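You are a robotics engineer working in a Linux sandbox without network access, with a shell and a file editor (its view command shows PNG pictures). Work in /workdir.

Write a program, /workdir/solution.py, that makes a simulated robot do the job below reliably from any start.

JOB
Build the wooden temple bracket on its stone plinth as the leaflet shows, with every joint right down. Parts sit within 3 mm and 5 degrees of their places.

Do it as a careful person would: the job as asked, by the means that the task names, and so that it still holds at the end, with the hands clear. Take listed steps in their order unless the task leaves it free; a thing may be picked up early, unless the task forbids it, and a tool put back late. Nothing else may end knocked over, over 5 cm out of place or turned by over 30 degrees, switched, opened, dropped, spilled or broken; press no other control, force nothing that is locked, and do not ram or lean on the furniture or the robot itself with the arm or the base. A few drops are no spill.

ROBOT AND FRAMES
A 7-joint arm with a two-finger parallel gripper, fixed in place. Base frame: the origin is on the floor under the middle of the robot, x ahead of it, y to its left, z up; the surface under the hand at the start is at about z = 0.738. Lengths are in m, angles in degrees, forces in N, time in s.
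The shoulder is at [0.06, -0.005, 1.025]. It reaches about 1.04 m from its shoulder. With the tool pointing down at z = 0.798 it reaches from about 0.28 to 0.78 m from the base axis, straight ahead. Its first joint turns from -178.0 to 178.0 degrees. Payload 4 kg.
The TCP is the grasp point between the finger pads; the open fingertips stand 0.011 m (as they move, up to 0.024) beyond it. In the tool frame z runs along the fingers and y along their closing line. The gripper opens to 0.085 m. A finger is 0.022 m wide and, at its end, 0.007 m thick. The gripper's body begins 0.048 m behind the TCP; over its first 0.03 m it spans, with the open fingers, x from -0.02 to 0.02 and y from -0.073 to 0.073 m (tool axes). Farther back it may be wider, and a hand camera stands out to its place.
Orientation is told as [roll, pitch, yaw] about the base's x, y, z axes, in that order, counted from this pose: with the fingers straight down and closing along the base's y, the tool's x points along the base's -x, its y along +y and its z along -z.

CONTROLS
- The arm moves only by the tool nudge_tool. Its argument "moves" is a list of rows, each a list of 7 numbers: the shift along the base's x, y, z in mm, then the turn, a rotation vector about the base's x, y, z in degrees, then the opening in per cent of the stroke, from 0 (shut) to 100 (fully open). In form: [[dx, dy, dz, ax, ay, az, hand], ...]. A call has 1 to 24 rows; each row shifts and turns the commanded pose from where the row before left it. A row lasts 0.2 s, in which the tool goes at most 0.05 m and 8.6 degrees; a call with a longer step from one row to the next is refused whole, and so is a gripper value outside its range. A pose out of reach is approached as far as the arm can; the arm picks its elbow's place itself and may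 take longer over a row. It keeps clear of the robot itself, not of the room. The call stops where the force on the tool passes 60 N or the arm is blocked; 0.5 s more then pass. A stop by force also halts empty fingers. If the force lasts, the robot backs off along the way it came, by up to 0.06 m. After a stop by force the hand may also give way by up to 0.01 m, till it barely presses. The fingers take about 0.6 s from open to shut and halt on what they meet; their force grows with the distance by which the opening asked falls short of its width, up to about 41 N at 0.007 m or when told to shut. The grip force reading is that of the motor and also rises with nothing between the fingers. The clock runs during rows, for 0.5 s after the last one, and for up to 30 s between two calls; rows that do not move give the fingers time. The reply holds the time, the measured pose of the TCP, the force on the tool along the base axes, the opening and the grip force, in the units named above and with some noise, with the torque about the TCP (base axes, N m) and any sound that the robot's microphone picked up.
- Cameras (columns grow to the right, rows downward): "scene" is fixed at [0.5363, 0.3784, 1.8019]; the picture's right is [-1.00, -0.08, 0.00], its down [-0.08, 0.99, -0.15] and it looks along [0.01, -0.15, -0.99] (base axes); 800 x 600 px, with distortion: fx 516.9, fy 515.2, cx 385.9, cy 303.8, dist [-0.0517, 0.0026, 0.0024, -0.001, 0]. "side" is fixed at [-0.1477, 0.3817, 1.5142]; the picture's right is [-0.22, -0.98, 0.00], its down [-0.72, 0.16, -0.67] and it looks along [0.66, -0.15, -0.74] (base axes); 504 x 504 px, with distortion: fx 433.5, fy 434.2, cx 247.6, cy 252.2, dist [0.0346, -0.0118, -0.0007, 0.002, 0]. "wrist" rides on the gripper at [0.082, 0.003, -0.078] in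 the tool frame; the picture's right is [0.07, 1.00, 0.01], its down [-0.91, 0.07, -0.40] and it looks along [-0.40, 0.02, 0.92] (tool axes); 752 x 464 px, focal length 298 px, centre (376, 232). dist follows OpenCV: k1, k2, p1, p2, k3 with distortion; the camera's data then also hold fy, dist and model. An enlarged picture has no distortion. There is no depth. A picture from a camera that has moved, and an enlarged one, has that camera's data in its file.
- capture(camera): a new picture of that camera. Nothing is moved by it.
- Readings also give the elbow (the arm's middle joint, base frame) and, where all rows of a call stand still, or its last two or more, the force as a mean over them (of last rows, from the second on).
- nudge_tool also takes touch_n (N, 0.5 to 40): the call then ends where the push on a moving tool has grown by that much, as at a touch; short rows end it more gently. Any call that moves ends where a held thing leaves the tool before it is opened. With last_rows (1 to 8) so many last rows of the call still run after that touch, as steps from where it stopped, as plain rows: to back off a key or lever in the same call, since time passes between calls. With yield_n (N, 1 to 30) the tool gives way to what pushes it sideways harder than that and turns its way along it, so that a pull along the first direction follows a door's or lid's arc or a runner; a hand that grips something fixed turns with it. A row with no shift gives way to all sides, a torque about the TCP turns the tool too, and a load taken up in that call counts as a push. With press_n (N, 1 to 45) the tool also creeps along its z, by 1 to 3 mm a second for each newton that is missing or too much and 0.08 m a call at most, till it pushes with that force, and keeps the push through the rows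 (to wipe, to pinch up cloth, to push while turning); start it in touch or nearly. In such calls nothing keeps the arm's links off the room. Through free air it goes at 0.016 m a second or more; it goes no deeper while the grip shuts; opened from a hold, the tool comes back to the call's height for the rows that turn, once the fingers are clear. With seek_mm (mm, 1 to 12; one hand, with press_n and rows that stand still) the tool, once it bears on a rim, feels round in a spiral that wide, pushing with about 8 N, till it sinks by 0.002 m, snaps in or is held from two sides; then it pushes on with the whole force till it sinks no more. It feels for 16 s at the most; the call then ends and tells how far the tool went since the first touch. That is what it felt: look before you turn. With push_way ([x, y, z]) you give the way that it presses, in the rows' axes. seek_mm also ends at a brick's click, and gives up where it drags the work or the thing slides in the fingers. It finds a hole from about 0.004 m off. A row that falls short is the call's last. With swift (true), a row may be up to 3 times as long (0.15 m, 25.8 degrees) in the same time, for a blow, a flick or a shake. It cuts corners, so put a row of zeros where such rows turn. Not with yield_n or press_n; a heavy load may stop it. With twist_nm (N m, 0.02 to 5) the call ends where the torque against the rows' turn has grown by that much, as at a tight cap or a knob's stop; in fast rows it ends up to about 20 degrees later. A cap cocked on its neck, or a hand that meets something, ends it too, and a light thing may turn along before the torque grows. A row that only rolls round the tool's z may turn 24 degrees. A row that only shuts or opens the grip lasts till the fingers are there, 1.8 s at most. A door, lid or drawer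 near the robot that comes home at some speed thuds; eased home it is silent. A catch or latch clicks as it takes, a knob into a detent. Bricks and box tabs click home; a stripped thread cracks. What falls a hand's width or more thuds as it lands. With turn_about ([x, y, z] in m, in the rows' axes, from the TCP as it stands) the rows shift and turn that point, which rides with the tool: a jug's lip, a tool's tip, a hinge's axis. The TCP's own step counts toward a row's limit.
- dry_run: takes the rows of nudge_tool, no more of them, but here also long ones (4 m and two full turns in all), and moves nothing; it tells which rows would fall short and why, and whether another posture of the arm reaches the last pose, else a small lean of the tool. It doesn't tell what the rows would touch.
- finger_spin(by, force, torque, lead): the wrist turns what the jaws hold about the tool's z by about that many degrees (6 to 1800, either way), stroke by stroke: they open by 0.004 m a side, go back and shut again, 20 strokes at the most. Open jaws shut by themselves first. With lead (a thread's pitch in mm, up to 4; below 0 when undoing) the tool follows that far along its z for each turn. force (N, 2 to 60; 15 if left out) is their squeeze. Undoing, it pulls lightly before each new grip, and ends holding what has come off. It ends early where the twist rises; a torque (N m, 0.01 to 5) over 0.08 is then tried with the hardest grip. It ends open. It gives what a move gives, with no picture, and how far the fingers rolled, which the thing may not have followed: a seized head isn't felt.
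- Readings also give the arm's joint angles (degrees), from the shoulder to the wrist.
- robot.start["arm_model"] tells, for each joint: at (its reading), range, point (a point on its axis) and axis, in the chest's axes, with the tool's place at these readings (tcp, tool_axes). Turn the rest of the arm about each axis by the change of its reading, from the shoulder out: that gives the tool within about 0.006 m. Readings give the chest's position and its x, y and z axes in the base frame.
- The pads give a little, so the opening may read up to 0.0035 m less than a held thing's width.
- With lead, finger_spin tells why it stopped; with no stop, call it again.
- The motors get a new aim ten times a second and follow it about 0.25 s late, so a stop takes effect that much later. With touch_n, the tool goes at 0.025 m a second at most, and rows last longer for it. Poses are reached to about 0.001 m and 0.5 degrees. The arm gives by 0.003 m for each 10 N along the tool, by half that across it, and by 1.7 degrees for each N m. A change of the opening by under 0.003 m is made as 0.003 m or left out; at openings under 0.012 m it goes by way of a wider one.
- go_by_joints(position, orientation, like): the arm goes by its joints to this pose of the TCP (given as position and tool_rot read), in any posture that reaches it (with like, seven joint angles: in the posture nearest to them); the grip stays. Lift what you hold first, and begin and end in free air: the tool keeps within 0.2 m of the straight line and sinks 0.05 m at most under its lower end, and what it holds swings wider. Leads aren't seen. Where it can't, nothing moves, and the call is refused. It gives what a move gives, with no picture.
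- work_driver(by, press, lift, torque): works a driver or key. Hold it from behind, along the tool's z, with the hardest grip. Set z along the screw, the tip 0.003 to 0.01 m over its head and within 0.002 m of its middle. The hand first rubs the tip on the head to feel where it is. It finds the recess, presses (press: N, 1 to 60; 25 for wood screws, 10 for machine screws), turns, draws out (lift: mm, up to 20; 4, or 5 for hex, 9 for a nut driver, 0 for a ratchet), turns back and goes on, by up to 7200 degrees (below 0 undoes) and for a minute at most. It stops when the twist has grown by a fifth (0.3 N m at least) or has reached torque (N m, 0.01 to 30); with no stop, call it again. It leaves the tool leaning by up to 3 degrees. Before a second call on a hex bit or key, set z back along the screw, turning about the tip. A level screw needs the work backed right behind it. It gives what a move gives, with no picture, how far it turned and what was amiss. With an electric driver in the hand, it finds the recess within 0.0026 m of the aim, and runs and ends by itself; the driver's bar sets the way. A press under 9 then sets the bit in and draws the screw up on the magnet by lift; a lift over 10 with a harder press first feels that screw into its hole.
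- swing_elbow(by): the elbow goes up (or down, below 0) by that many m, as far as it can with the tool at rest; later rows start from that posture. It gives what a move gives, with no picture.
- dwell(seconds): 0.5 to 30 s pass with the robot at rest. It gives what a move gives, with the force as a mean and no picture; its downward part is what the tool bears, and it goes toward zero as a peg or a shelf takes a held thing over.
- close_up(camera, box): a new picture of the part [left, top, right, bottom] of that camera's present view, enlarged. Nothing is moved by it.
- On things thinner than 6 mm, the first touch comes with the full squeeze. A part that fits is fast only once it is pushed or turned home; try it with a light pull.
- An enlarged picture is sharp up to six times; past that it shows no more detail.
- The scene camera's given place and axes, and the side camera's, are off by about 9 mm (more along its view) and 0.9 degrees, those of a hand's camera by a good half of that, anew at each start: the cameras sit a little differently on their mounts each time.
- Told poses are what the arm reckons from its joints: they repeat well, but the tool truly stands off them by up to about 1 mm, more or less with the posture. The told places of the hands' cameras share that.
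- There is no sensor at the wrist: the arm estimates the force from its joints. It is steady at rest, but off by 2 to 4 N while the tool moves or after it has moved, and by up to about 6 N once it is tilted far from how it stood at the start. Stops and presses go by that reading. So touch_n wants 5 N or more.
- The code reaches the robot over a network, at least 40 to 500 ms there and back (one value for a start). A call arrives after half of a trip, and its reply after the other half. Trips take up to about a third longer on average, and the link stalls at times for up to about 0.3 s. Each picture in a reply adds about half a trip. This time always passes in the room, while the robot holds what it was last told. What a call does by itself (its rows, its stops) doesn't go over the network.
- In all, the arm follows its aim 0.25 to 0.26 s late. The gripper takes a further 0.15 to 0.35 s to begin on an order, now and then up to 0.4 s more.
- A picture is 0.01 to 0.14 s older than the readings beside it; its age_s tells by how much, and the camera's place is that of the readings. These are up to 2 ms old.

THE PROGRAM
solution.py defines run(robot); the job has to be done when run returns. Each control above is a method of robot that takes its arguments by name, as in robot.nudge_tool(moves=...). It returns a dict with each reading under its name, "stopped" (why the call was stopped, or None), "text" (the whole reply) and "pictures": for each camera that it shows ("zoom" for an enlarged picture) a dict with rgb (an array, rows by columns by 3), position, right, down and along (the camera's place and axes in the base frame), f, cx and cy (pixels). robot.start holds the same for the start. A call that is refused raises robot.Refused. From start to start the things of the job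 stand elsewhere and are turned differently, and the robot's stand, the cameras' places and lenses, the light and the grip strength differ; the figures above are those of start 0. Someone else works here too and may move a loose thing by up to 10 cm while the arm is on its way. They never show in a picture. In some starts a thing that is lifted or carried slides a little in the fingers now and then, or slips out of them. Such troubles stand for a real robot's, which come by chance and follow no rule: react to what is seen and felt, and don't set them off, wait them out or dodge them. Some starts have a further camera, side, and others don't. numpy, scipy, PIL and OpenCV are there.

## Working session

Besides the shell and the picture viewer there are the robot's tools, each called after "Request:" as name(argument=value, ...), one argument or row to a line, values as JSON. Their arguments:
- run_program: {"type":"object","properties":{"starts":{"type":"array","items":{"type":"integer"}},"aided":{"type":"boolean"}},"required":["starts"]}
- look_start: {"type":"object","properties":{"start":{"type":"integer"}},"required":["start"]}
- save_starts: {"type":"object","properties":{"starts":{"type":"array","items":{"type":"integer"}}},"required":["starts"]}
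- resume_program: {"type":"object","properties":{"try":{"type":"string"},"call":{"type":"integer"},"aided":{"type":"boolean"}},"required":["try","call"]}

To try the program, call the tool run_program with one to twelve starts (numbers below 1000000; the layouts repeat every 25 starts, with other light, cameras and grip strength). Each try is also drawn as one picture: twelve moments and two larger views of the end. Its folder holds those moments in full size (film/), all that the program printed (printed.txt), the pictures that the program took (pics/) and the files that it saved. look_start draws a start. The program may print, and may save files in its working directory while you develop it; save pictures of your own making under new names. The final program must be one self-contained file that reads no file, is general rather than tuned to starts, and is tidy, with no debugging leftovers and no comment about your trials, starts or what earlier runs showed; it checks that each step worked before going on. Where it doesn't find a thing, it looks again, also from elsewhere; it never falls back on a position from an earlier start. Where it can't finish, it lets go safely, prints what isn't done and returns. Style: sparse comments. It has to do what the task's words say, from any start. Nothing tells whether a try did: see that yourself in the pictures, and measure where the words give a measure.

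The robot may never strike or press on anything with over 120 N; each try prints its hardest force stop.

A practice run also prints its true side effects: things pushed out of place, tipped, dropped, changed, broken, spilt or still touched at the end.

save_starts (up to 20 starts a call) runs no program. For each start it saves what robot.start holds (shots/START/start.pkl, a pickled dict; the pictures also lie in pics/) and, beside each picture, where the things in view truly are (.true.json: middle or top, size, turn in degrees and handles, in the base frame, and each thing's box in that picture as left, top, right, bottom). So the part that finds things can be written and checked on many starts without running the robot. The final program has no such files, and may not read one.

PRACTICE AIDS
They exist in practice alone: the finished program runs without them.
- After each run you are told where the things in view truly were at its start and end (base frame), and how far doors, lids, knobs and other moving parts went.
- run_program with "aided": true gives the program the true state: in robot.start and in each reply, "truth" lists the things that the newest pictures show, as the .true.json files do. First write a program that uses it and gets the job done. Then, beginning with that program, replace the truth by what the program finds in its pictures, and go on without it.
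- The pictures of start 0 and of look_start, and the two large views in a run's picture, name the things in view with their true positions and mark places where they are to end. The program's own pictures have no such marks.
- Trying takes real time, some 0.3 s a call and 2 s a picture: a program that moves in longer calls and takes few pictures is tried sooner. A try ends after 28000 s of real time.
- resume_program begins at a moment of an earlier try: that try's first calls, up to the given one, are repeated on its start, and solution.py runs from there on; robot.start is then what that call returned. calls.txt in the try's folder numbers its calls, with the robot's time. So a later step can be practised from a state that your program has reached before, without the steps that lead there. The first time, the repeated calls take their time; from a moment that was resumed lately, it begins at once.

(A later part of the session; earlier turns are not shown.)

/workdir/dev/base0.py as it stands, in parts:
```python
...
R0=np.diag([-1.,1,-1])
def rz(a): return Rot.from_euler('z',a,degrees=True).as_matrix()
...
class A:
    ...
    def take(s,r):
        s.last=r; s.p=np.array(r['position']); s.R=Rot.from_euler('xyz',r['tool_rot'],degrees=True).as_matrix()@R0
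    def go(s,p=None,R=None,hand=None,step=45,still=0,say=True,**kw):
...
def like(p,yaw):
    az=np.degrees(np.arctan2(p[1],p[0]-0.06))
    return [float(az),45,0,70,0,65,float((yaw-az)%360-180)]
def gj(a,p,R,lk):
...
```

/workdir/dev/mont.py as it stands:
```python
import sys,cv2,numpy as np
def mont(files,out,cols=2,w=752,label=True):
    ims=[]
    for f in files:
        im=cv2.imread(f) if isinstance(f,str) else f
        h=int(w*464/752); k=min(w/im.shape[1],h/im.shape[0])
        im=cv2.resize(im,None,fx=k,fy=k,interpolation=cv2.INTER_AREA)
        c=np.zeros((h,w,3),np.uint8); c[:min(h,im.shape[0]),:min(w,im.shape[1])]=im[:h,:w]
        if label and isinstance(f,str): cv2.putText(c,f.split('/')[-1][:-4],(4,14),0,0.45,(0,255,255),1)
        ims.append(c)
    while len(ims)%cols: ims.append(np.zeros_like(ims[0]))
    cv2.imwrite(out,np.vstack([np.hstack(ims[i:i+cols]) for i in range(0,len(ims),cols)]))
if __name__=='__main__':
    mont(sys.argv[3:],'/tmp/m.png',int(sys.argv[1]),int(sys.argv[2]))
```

View /tmp/m.png

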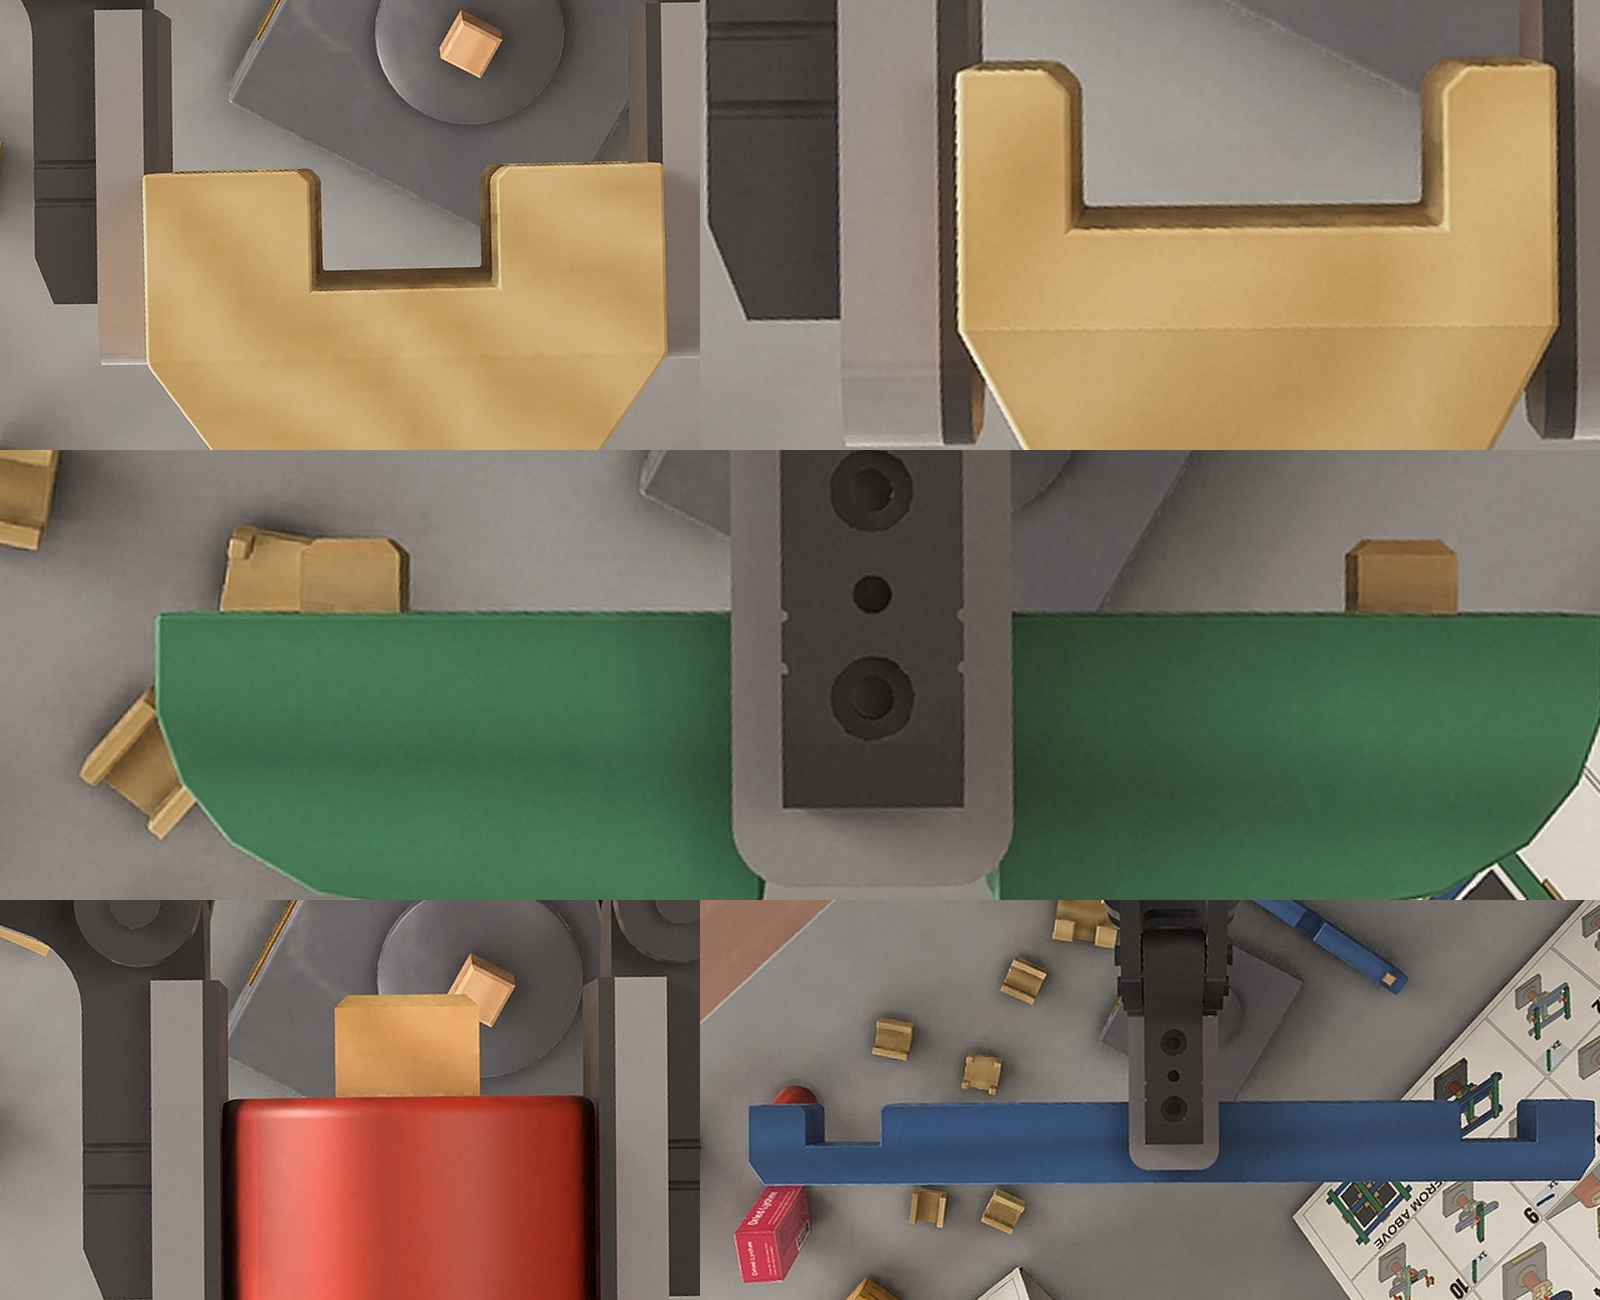

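```bash
cd /workdir; cp dev/base0.py solution.py; cat >> solution.py <<'EOF'
def run(robot):
    a=A(robot)
    tr=robot.start['truth']
    T={t['name']:t for t in tr}
    P=np.array([0.605,0.215,0.9])
    gj(a,P,rz(-120)@R0,like(P,-120))
    R=rz(-120)@R0
    def n(rows,tag):
        r=robot.nudge_tool(moves=[list(map(float,x))+[100] for x in rows]); a.take(r)
        print(tag,'%.1f'%r['time_s'],np.round((a.p-P)*1000,1),np.round(Rot.from_matrix(a.R@R.T).as_rotvec(degrees=True),1),r['joint angles'],r['ft_force'])
    Z=[0]*6
    for i in range(4): n([Z],'zero')
    for i in range(10): n([[0.1,0,0,0,0,0]],'x.1')
    for i in range(8): n([[-0.3,0,0,0,0,0]],'x-.3')
    for i in range(3): n([Z],'zero')
    for i in range(8): n([[0,0,-1,0,0,0]],'z-1')
    for i in range(3): n([Z],'zero')
    for i in range(4):
        n([[0,0,-1,0,0,0]]*6,'z-1x6'); n([Z]*3,'zero')
    for i in range(4):
        n([[0,0,10,0,0,0]],'z10'); n([Z],'zero');n([Z],'zero');n([Z]*5,'zero')
    c=robot.start['pictures']['scene']; Rc=np.array([c['right'],c['down'],c['along']]).T
    z0=0.741
    for nm in ['round column','large cross block','small cross block']:
        t=T[nm]; P=np.array(t['centre']); az=np.degrees(np.arctan2(P[1],P[0]-0.06))
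        y=min([((t['yaw']+180*k-az)%360)-360+az for k in range(2)],key=lambda y:abs(y-az+180))
        w=t['size'][1]
        gj(a,[P[0],P[1],z0+0.17],rz(y)@R0,like(P,y))
        zg=z0+{'round column':0.05,'large cross block':0.03}.get(nm,0.028)
        a.go([P[0],P[1],zg],rz(y)@R0,step=20,hand=(w+0.022)/0.00085,say=0)
        a.go(hand=0,still=2,say=0)
        a.go([P[0],P[1],z0+0.2],rz(y)@R0,say=0)
        Q=np.array([0.55,0.18,1.50]); z=np.array([0.45,0.1,0.88]); z/=np.linalg.norm(z)
        x=np.cross([0,1,0],z); x/=np.linalg.norm(x)
        if gj(a,Q,np.array([x,np.cross(z,x),z]).T,None) or gj(a,Q,np.array([-x,-np.cross(z,x),z]).T,None):
            q=Rc.T@(Q+z*(zg-z0)-c['position']); u=c['cx']+c['f']*q[0]/q[2]; v=c['cy']+c['f']*q[1]/q[2]; h=60
            print(u,v)
            if v<65:
                a.go(a.p+[-0.12,0,0]); Q=a.p
                q=Rc.T@(Q+z*(zg-z0)-c['position']); u=c['cx']+c['f']*q[0]/q[2]; v=c['cy']+c['f']*q[1]/q[2]; h=60
            robot.close_up(camera='scene',box=[int(u-h*1.33),int(max(0,v-h)),int(u+h*1.33),int(v+h)])
            print('POSE',a.p,a.R)
        gj(a,[P[0],P[1],z0+0.25],rz(y)@R0,like(P,y))
        a.go([P[0],P[1],zg+0.001],rz(y)@R0,step=20,say=0)
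        a.go(hand=(w+0.012)/0.00085,say=0)
        a.go(a.p+[0,0,0.15],say=0)
EOF
```

```text
(no output)
```

Request:
run_program(
  starts=[11],
  aided=true,
)

```text
start 11: the program ran to its end; ended at 150 s after 93 calls; force stops 0; side effects: none; picture: runs/006_start11/film.png
truly, at the start (base frame, m): stone plinth middle [0.605, 0.215, 0.765], turned -29.0 degrees; round column middle [0.696, -0.146, 0.772], turned 66.0 degrees; large cross block middle [0.517, 0.121, 0.756], turned 80.0 degrees; short blue arm middle [0.263, 0.557, 0.756], turned -134.0 degrees; short green arm middle [0.16, 0.39, 0.756], turned 131.0 degrees; grooved block middle [0.796, 0.036, 0.751], turned -117.0 degrees; grooved block middle [0.31, 0.254, 0.751], turned -73.0 degrees; grooved block middle [0.714, -0.013, 0.751], turned -42.0 degrees; grooved block middle [0.578, 0.064, 0.751], turned -115.0 degrees; small cross block middle [0.663, 0.025, 0.751], turned -103.0 degrees; long blue arm middle [0.529, 0.308, 0.756], turned 57.0 degrees; long green arm middle [0.409, 0.417, 0.756], turned 50.0 degrees; grooved block middle [0.791, -0.032, 0.751], turned -10.0 degrees; grooved block middle [0.473, 0.011, 0.751], turned -99.0 degrees; grooved block middle [0.63, -0.052, 0.751], turned -103.0 degrees; grooved block middle [0.412, 0.073, 0.751], turned 4.0 degrees
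truly, at the end (base frame, m): stone plinth middle [0.605, 0.215, 0.765], turned -29.0 degrees; round column middle [0.696, -0.146, 0.772], turned 66.0 degrees; large cross block middle [0.517, 0.121, 0.756], turned 80.0 degrees; short blue arm middle [0.263, 0.557, 0.756], turned -134.0 degrees; short green arm middle [0.16, 0.39, 0.756], turned 131.0 degrees; grooved block middle [0.796, 0.036, 0.751], turned -117.0 degrees; grooved block middle [0.31, 0.254, 0.751], turned -73.0 degrees; grooved block middle [0.714, -0.013, 0.751], turned -42.0 degrees; grooved block middle [0.578, 0.064, 0.751], turned -115.0 degrees; small cross block middle [0.663, 0.024, 0.751], turned -102.0 degrees; long blue arm middle [0.529, 0.308, 0.756], turned 57.0 degrees; long green arm middle [0.409, 0.417, 0.756], turned 50.0 degrees; grooved block middle [0.791, -0.032, 0.751], turned -10.0 degrees; grooved block middle [0.473, 0.011, 0.751], turned -99.0 degrees; grooved block middle [0.63, -0.052, 0.751], turned -103.0 degrees; grooved block middle [0.412, 0.073, 0.751], turned 4.0 degrees
o 57.4 [-2.   0.   7.7] [-0.1  0.  -0. ] [21.6, 43.7, 0.3, 67.2, -0.2, 69.2, 38.6] [0.6, -0.8, -0.2]
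zero 58.2 [-2.   0.   7.7] [-0.1  0.  -0. ] [21.6, 43.7, 0.3, 67.2, -0.2, 69.2, 38.6] [0.4, -0.8, -0.1]
zero 59.8 [-2.   0.   7.7] [-0.1  0.  -0. ] [21.6, 43.7, 0.3, 67.2, -0.2, 69.2, 38.6] [0.5, -0.7, -0.1]
gj t=63.0 rt 1.24 [ 0.6957 -0.1462  0.9108] err [-0.3 -0.2 -0.2] [0.04 0.09 0.  ] [-6.0, 54.9, 20.8, 45.2, -17.0, 82.2, 86.7] [-12.928804990497692, 45, 0, 70, 0, 65, 78.92880499049767] None
refused it found no way there; nothing moved
refused it found no way there; nothing moved
gj t=69.0 rt 0.81 [ 0.6955 -0.1464  0.9911] err [-0.5 -0.4  0.1] [-0.13 -0.05  0.  ] [-10.1, 53.5, 11.5, 32.0, -9.2, 94.9, 82.2] [-12.928804990497692, 45, 0, 70, 0, 65, 78.92880499049767] None
gj t=77.2 rt 1.48 [0.5161 0.1212 0.9112] err [-0.9  0.2  0.2] [ 0.   0.  -0.1] [3.2, 31.0, -17.6, 92.7, 10.6, 57.9, 55.8] [14.82992591847884, 45, 0, 70, 0, 65, 65.17007408152116] None
gj t=92.7 rt 12.01 [0.5498 0.1801 1.5005] err [-0.2  0.1  0.5] [ 0.25  0.12 -0.13] [69.4, 29.5, 66.1, 111.5, 158.9, 94.4, -9.0] None None
319.3806000638335 -48.24786150641256
go t=93.9 rt 1.78 [0.4303 0.1793 1.5   ] err [ 0.5 -0.8 -0.5] [-0.   0.1  0.1] F [1.3, -3.4, -1.3] op 0.0518 28.8 [96.5, 12.5, 74.7, 128.9, 164.2, 103.3, 10.1] None []
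POSE [0.4303 0.1793 1.5   ] [[ 0.88861588 -0.04569684  0.45637005]
 [ 0.00155093  0.99531796  0.09664242]
 [-0.45864955 -0.08517019  0.88452622]]
gj t=104.8 rt 12.75 [0.5166 0.1213 0.9904] err [-0.4  0.3 -0.6] [0.03 0.2  0.3 ] [7.3, 25.6, -11.2, 84.5, 5.1, 70.6, 61.1] [14.82992591847884, 45, 0, 70, 0, 65, 65.17007408152116] None
gj t=113.5 rt 1.36 [0.6631 0.0248 0.9114] err [ 0.1 -0.2  0.4] [ 0.12  0.07 -0.2 ] [4.5, 46.2, 5.0, 61.4, -3.9, 72.6, 77.0] [2.3740872782272886, 45, 0, 70, 0, 65, 74.62591272177269] None
gj t=131.2 rt 14.63 [0.5496 0.1799 1.4992] err [-0.4 -0.1 -0.8] [-0.02  0.22 -0.09] [69.6, 29.7, 66.6, 111.8, 159.1, 94.5, -9.3] None None
320.2384624181262 -44.594313057756665
go t=133.2 rt 2.31 [0.43   0.1801 1.5004] err [0.4 0.2 1.2] [ 0.   0.  -0.1] F [1.7, -2.4, -1.4] op 0.0301 28.4 [97.7, 13.0, 76.6, 128.9, 164.2, 102.9, 9.5] None []
POSE [0.43   0.1801 1.5004] [[ 0.88861182 -0.04287636  0.45665157]
 [-0.00310185  0.99503644  0.09946289]
 [-0.45864955 -0.08980037  0.88406814]]
gj t=144.4 rt 13.86 [0.6634 0.0252 0.9911] err [0.4 0.2 0.1] [-0.07  0.12 -0.1 ] [1.9, 43.8, -0.9, 51.3, 0.7, 85.0, 74.3] [2.3740872782272886, 45, 0, 70, 0, 65, 74.62591272177269] None
```

```bash
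cd /workdir; head -62 runs/006_start11/printed.txt; python3 dev/mont.py 2 900 runs/006_start11/pics/*zoom.png
```

```text
gj t=4.5 rt 1.87 [0.6052 0.2149 0.8995] err [ 0.2 -0.1 -0.5] [-0.09  0.05 -0.1 ] [21.7, 44.4, 0.6, 67.3, -0.4, 68.4, 38.8] [21.529006881839127, 45, 0, 70, 0, 65, 38.47099311816086] None
zero 5.3 [ 0.   0.2 -0.3] [-0.1  0.  -0. ] [21.8, 44.4, 0.6, 67.3, -0.4, 68.4, 38.8] [-0.5, -0.3, 0.9]
zero 6.0 [ 0.1  0.2 -0.1] [-0.1  0.  -0. ] [21.8, 44.4, 0.6, 67.3, -0.4, 68.4, 38.8] [-0.7, -0.2, 1.0]
zero 6.8 [ 0.   0.2 -0.2] [-0.1  0.  -0. ] [21.7, 44.4, 0.6, 67.3, -0.4, 68.4, 38.8] [-0.7, -0.1, 0.7]
zero 7.6 [ 0.   0.2 -0.2] [-0.1  0.  -0. ] [21.8, 44.4, 0.6, 67.3, -0.4, 68.4, 38.8] [-0.8, -0.2, 0.9]
x.1 8.4 [ 0.   0.2 -0.2] [-0.1  0.  -0. ] [21.7, 44.4, 0.6, 67.3, -0.4, 68.4, 38.8] [-0.7, -0.3, 1.0]
x.1 9.1 [ 0.   0.2 -0.2] [-0.1  0.  -0. ] [21.8, 44.4, 0.6, 67.3, -0.4, 68.4, 38.8] [-0.7, -0.4, 0.7]
x.1 9.9 [ 0.   0.2 -0.2] [-0.1  0.  -0. ] [21.7, 44.4, 0.6, 67.3, -0.4, 68.4, 38.8] [-0.6, -0.2, 0.9]
x.1 10.7 [ 0.   0.2 -0.2] [-0.1  0.  -0. ] [21.8, 44.4, 0.6, 67.3, -0.4, 68.4, 38.8] [-0.6, -0.2, 0.9]
x.1 11.4 [ 0.   0.2 -0.2] [-0.1  0.  -0. ] [21.7, 44.4, 0.6, 67.3, -0.4, 68.4, 38.8] [-0.7, -0.4, 0.9]
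x.1 12.2 [ 0.   0.2 -0.2] [-0.1  0.  -0. ] [21.7, 44.4, 0.6, 67.3, -0.4, 68.4, 38.8] [-0.8, -0.4, 0.7]
x.1 13.0 [ 0.   0.2 -0.2] [-0.1  0.  -0. ] [21.7, 44.4, 0.6, 67.3, -0.4, 68.4, 38.8] [-0.5, -0.2, 0.9]
x.1 13.7 [ 1.1 -0.1 -0.4] [-0.1  0.  -0. ] [21.7, 44.5, 0.6, 67.1, -0.4, 68.5, 38.9] [0.7, -0.1, 1.9]
x.1 14.5 [ 1.   0.  -0.3] [-0.1  0.  -0. ] [21.7, 44.5, 0.6, 67.1, -0.4, 68.5, 38.9] [0.8, -0.2, 1.9]
x.1 15.3 [ 1.   0.  -0.3] [-0.1  0.  -0. ] [21.7, 44.5, 0.6, 67.1, -0.4, 68.5, 38.9] [0.7, -0.4, 2.0]
x-.3 16.1 [ 1.   0.  -0.3] [-0.1  0.  -0. ] [21.7, 44.5, 0.6, 67.1, -0.4, 68.5, 38.9] [0.6, -0.3, 2.0]
x-.3 16.8 [ 0.   0.3 -0.2] [-0.1  0.  -0. ] [21.8, 44.4, 0.6, 67.3, -0.4, 68.4, 38.8] [1.1, 0.0, 1.0]
x-.3 17.6 [ 0.1  0.2 -0.2] [-0.1  0.  -0. ] [21.7, 44.4, 0.6, 67.3, -0.4, 68.4, 38.8] [0.8, 0.1, 1.1]
x-.3 18.4 [ 0.1  0.2 -0.2] [-0.1  0.  -0. ] [21.7, 44.4, 0.6, 67.3, -0.4, 68.4, 38.8] [1.0, 0.1, 1.2]
x-.3 19.2 [ 0.1  0.2 -0.2] [-0.1  0.  -0. ] [21.7, 44.4, 0.6, 67.3, -0.4, 68.4, 38.8] [1.0, 0.1, 1.0]
x-.3 19.9 [-0.7  0.5  0.3] [-0.1  0.  -0. ] [21.8, 44.2, 0.6, 67.6, -0.4, 68.2, 38.8] [2.4, -1.1, 0.5]
x-.3 20.7 [-0.7  0.5  0.2] [-0.1  0.  -0. ] [21.8, 44.2, 0.6, 67.6, -0.4, 68.3, 38.8] [2.5, -1.2, 0.3]
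x-.3 21.5 [-0.7  0.5  0.2] [-0.1  0.  -0. ] [21.8, 44.3, 0.6, 67.6, -0.4, 68.3, 38.8] [2.5, -1.3, 0.4]
zero 22.3 [-0.7  0.5  0.2] [-0.1  0.  -0. ] [21.8, 44.2, 0.6, 67.6, -0.4, 68.3, 38.8] [2.7, -1.3, 0.4]
zero 23.0 [-0.7  0.5  0.2] [-0.1  0.  -0. ] [21.8, 44.3, 0.6, 67.6, -0.4, 68.3, 38.8] [2.4, -1.2, 0.5]
zero 23.8 [-0.7  0.5  0.2] [-0.1  0.  -0. ] [21.8, 44.3, 0.6, 67.6, -0.4, 68.3, 38.8] [2.4, -1.0, 0.5]
z-1 24.6 [-1.   0.4 -1.3] [-0.1  0.  -0. ] [21.8, 44.3, 0.6, 67.7, -0.4, 68.1, 38.8] [1.6, -0.9, 0.6]
z-1 25.3 [-1.   0.4 -2.5] [-0.1  0.  -0. ] [21.8, 44.4, 0.6, 67.8, -0.4, 67.9, 38.8] [1.1, -0.4, 1.5]
z-1 26.1 [-0.8  0.5 -2.8] [-0.1  0.  -0. ] [21.8, 44.4, 0.6, 67.8, -0.4, 67.8, 38.8] [1.0, 0.5, 2.3]
z-1 26.9 [-1.2  0.3 -3.6] [-0.1  0.  -0. ] [21.8, 44.4, 0.6, 67.9, -0.4, 67.8, 38.8] [0.7, 0.4, 1.5]
z-1 27.7 [-1.   0.3 -4.5] [-0.1  0.  -0. ] [21.8, 44.5, 0.6, 68.0, -0.4, 67.6, 38.7] [1.0, 0.5, 0.5]
z-1 28.5 [-1.4  0.2 -5.6] [-0.1  0.  -0. ] [21.8, 44.5, 0.6, 68.1, -0.4, 67.5, 38.7] [0.6, 0.2, 0.4]
z-1 29.3 [-1.3  0.4 -6.7] [-0.1  0.  -0. ] [21.8, 44.6, 0.6, 68.2, -0.4, 67.3, 38.7] [0.4, -0.1, 0.7]
z-1 30.0 [-1.1  0.4 -7.9] [-0.1  0.  -0. ] [21.8, 44.6, 0.6, 68.3, -0.4, 67.1, 38.7] [0.3, -0.5, 1.8]
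zero 30.9 [-1.1  0.4 -7.8] [-0.1  0.  -0. ] [21.8, 44.6, 0.6, 68.3, -0.4, 67.1, 38.7] [0.3, -0.6, 2.0]
zero 31.7 [-1.1  0.4 -7.8] [-0.1  0.  -0. ] [21.8, 44.6, 0.6, 68.3, -0.4, 67.1, 38.7] [0.3, -0.5, 1.8]
zero 32.5 [-1.1  0.4 -7.8] [-0.1  0.  -0. ] [21.8, 44.6, 0.6, 68.3, -0.4, 67.1, 38.7] [0.3, -0.6, 1.9]
z-1x6 34.2 [ -1.4  -0.2 -14.2] [-0.1  0.  -0. ] [21.7, 45.0, 0.5, 68.9, -0.4, 66.2, 38.8] [1.2, -0.5, 1.5]
zero 35.4 [ -1.4  -0.2 -14.2] [-0.1  0.  -0. ] [21.7, 45.0, 0.5, 68.9, -0.4, 66.2, 38.8] [1.0, -0.6, 1.6]
z-1x6 37.2 [ -1.4  -0.2 -20. ] [-0.1  0.  -0. ] [21.7, 45.3, 0.5, 69.3, -0.3, 65.4, 38.8] [0.9, -0.5, 1.4]
zero 38.3 [ -1.2  -0.1 -19.6] [-0.1  0.  -0. ] [21.7, 45.3, 0.5, 69.3, -0.3, 65.4, 38.8] [1.0, -0.4, 1.6]
z-1x6 40.1 [ -1.2   0.2 -26.6] [-0.1  0.  -0. ] [21.7, 45.7, 0.5, 69.8, -0.3, 64.6, 38.7] [0.5, -0.1, 1.6]
zero 41.3 [ -1.2   0.2 -26.2] [-0.1  0.  -0. ] [21.7, 45.7, 0.5, 69.8, -0.3, 64.6, 38.7] [0.4, -0.1, 1.8]
z-1x6 43.0 [ -1.1   0.  -32.3] [-0.1  0.  -0. ] [21.7, 46.1, 0.5, 70.2, -0.3, 63.8, 38.7] [0.4, -0.6, 1.3]
zero 44.2 [ -1.1   0.1 -32.2] [-0.1  0.  -0. ] [21.7, 46.1, 0.5, 70.2, -0.3, 63.8, 38.7] [0.3, -0.6, 1.5]
z10 45.0 [ -1.5   0.1 -22.5] [-0.1  0.  -0. ] [21.7, 45.4, 0.4, 69.6, -0.3, 65.1, 38.7] [0.2, -0.4, -0.5]
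zero 45.8 [ -1.4   0.2 -22.6] [-0.1  0.  -0. ] [21.7, 45.5, 0.4, 69.5, -0.3, 65.1, 38.7] [0.3, -0.5, -0.6]
zero 46.5 [ -1.4   0.2 -22.6] [-0.1  0.  -0. ] [21.7, 45.5, 0.4, 69.5, -0.3, 65.1, 38.7] [0.3, -0.3, -0.6]
zero 48.1 [ -1.4   0.2 -22.6] [-0.1  0.  -0. ] [21.7, 45.5, 0.4, 69.5, -0.3, 65.1, 38.7] [0.2, -0.3, -0.7]
z10 48.9 [ -1.4   0.2 -11.6] [0. 0. 0.] [21.7, 44.8, 0.4, 68.8, -0.2, 66.5, 38.7] [1.3, -0.1, -1.7]
zero 49.7 [ -1.5   0.2 -12.2] [-0.1  0.  -0. ] [21.7, 44.9, 0.4, 68.7, -0.2, 66.5, 38.6] [0.6, 0.2, -0.4]
zero 50.5 [ -1.5   0.2 -12.1] [-0.1  0.  -0. ] [21.7, 44.9, 0.4, 68.7, -0.2, 66.5, 38.7] [0.8, 0.2, -0.7]
zero 52.0 [ -1.5   0.2 -12.1] [-0.1  0.  -0. ] [21.7, 44.8, 0.4, 68.7, -0.2, 66.5, 38.7] [0.6, 0.2, -0.5]
z10 52.8 [-1.7  0.1 -1.5] [0. 0. 0.] [21.7, 44.2, 0.3, 68.0, -0.2, 67.8, 38.6] [0.7, 0.6, -0.6]
zero 53.6 [-1.7  0.1 -1.9] [-0.1  0.  -0. ] [21.7, 44.2, 0.3, 67.9, -0.2, 67.9, 38.6] [0.5, 0.5, -0.8]
zero 54.3 [-1.7  0.1 -1.9] [-0.1  0.  -0. ] [21.7, 44.2, 0.3, 67.9, -0.2, 67.9, 38.6] [0.5, 0.7, -0.6]
zero 55.9 [-1.7  0.1 -1.9] [-0.1  0.  -0. ] [21.7, 44.2, 0.3, 67.9, -0.2, 67.9, 38.6] [0.5, 0.6, -0.5]
z10 56.7 [-2.   0.   7.9] [-0.1  0.  -0. ] [21.6, 43.7, 0.3, 67.2, -0.2, 69.2, 38.6] [0.7, -0.9, -0.2]
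zero 57.4 [-2.   0.   7.7] [-0.1  0.  -0. ] [21.6, 43.7, 0.3, 67.2, -0.2, 69.2, 38.6] [0.6, -0.8, -0.2]
zero 58.2 [-2.   0.   7.7] [-0.1  0.  -0. ] [21.6, 43.7, 0.3, 67.2, -0.2, 69.2, 38.6] [0.4, -0.8, -0.1]
zero 59.8 [-2.   0.   7.7] [-0.1  0.  -0. ] [21.6, 43.7, 0.3, 67.2, -0.2, 69.2, 38.6] [0.5, -0.7, -0.1]
gj t=63.0 rt 1.24 [ 0.6957 -0.1462  0.9108] err [-0.3 -0.2 -0.2] [0.04 0.09 0.  ] [-6.0, 54.9, 20.8, 45.2, -17.0, 82.2, 86.7] [-12.928804990497692, 45, 0, 70, 0, 65, 78.92880499049767] None
```

View /tmp/m.png

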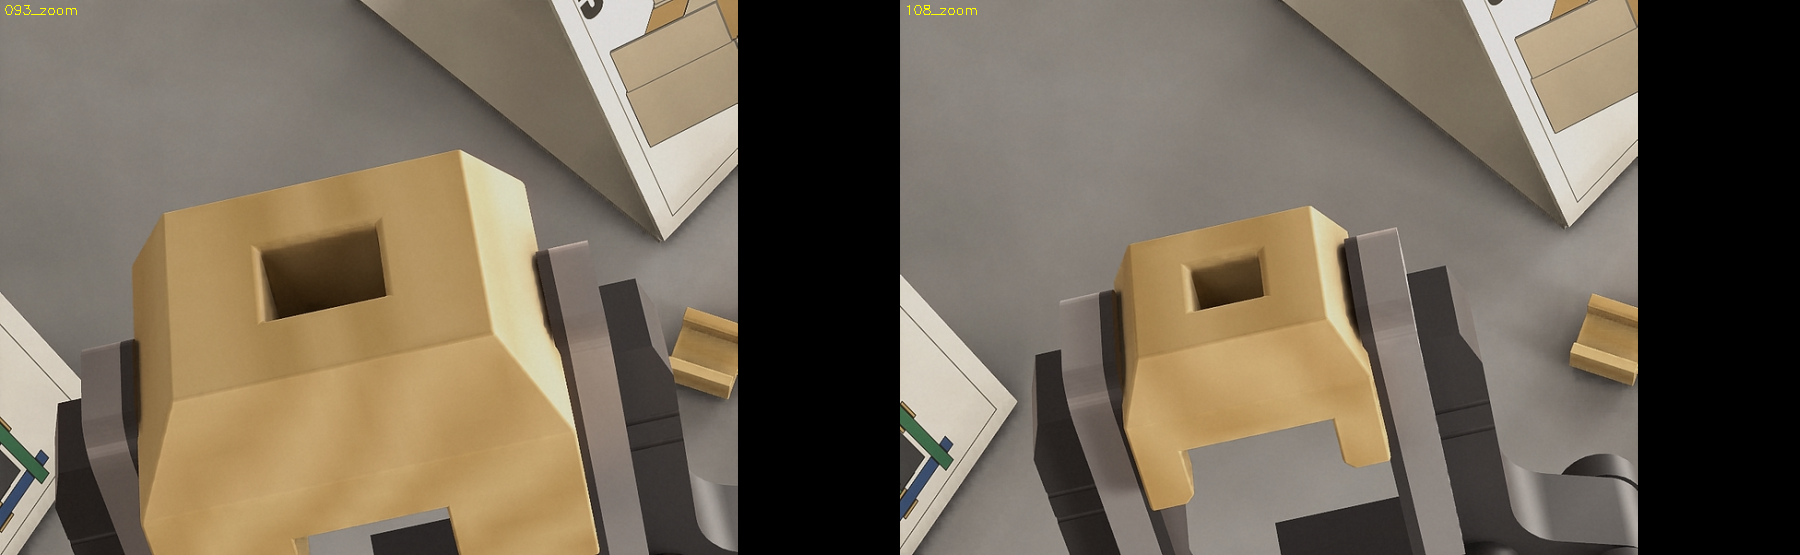

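```bash
cd /workdir
python3 - <<'EOF'
import json,glob,numpy as np,cv2
for i in range(25):
    th=json.load(open(f'shots/{i}/pics/000_scene.true.json'))['things']+json.load(open(f'shots/{i}/pics/000_side.true.json'))['things']
    p=[t for t in th if 'plinth' in t['name']][0]; s=p['size'][0]/.13; z0=p['foot_top_z'][0]
    out=[]
    for k in range(4):
        a=np.radians(p['yaw']+90*k); n=np.array([np.cos(a),np.sin(a),0]); u=np.array([-n[1],n[0],0])
        T=np.array([*p['centre'][:2],z0+0.198*s+0.014+0.028])+n*0.082*s-[0.06,0,1.025]
        d=[np.linalg.norm(T+.3095*(np.sin(t)*u+np.cos(t)*np.array([0,0,1]))) for t in np.radians(np.arange(-30,31,5))]
        out.append((round(d[6],3),round(min(d),3)))
    print(i,round(np.hypot(p['centre'][0]-.06,p['centre'][1]),3),'vertical',max(o[0] for o in out),'pitch<=30',max(o[1] for o in out))
ims=[cv2.resize(cv2.imread(f'shots/{i}/pics/000_scene.png'),(500,375),interpolation=cv2.INTER_AREA) for i in range(8,25) if i!=11]
cv2.imwrite('/tmp/m.png',np.vstack([np.hstack(ims[4*j:4*j+4]) for j in range(4)]))
EOF
```

```text
0 0.599 vertical 0.719 pitch<=30 0.662
1 0.524 vertical 0.645 pitch<=30 0.572
2 0.614 vertical 0.722 pitch<=30 0.633
3 0.549 vertical 0.696 pitch<=30 0.662
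4 0.53 vertical 0.668 pitch<=30 0.645
5 0.625 vertical 0.754 pitch<=30 0.67
6 0.666 vertical 0.79 pitch<=30 0.764
7 0.644 vertical 0.744 pitch<=30 0.651
8 0.535 vertical 0.676 pitch<=30 0.649
9 0.426 vertical 0.569 pitch<=30 0.492
10 0.559 vertical 0.686 pitch<=30 0.62
11 0.586 vertical 0.703 pitch<=30 0.619
12 0.625 vertical 0.757 pitch<=30 0.702
13 0.583 vertical 0.715 pitch<=30 0.66
14 0.543 vertical 0.682 pitch<=30 0.642
15 0.522 vertical 0.651 pitch<=30 0.604
16 0.627 vertical 0.762 pitch<=30 0.734
17 0.552 vertical 0.683 pitch<=30 0.607
18 0.52 vertical 0.649 pitch<=30 0.61
19 0.491 vertical 0.637 pitch<=30 0.636
20 0.516 vertical 0.661 pitch<=30 0.644
21 0.554 vertical 0.676 pitch<=30 0.671
22 0.437 vertical 0.564 pitch<=30 0.477
23 0.545 vertical 0.673 pitch<=30 0.655
24 0.578 vertical 0.724 pitch<=30 0.699
```

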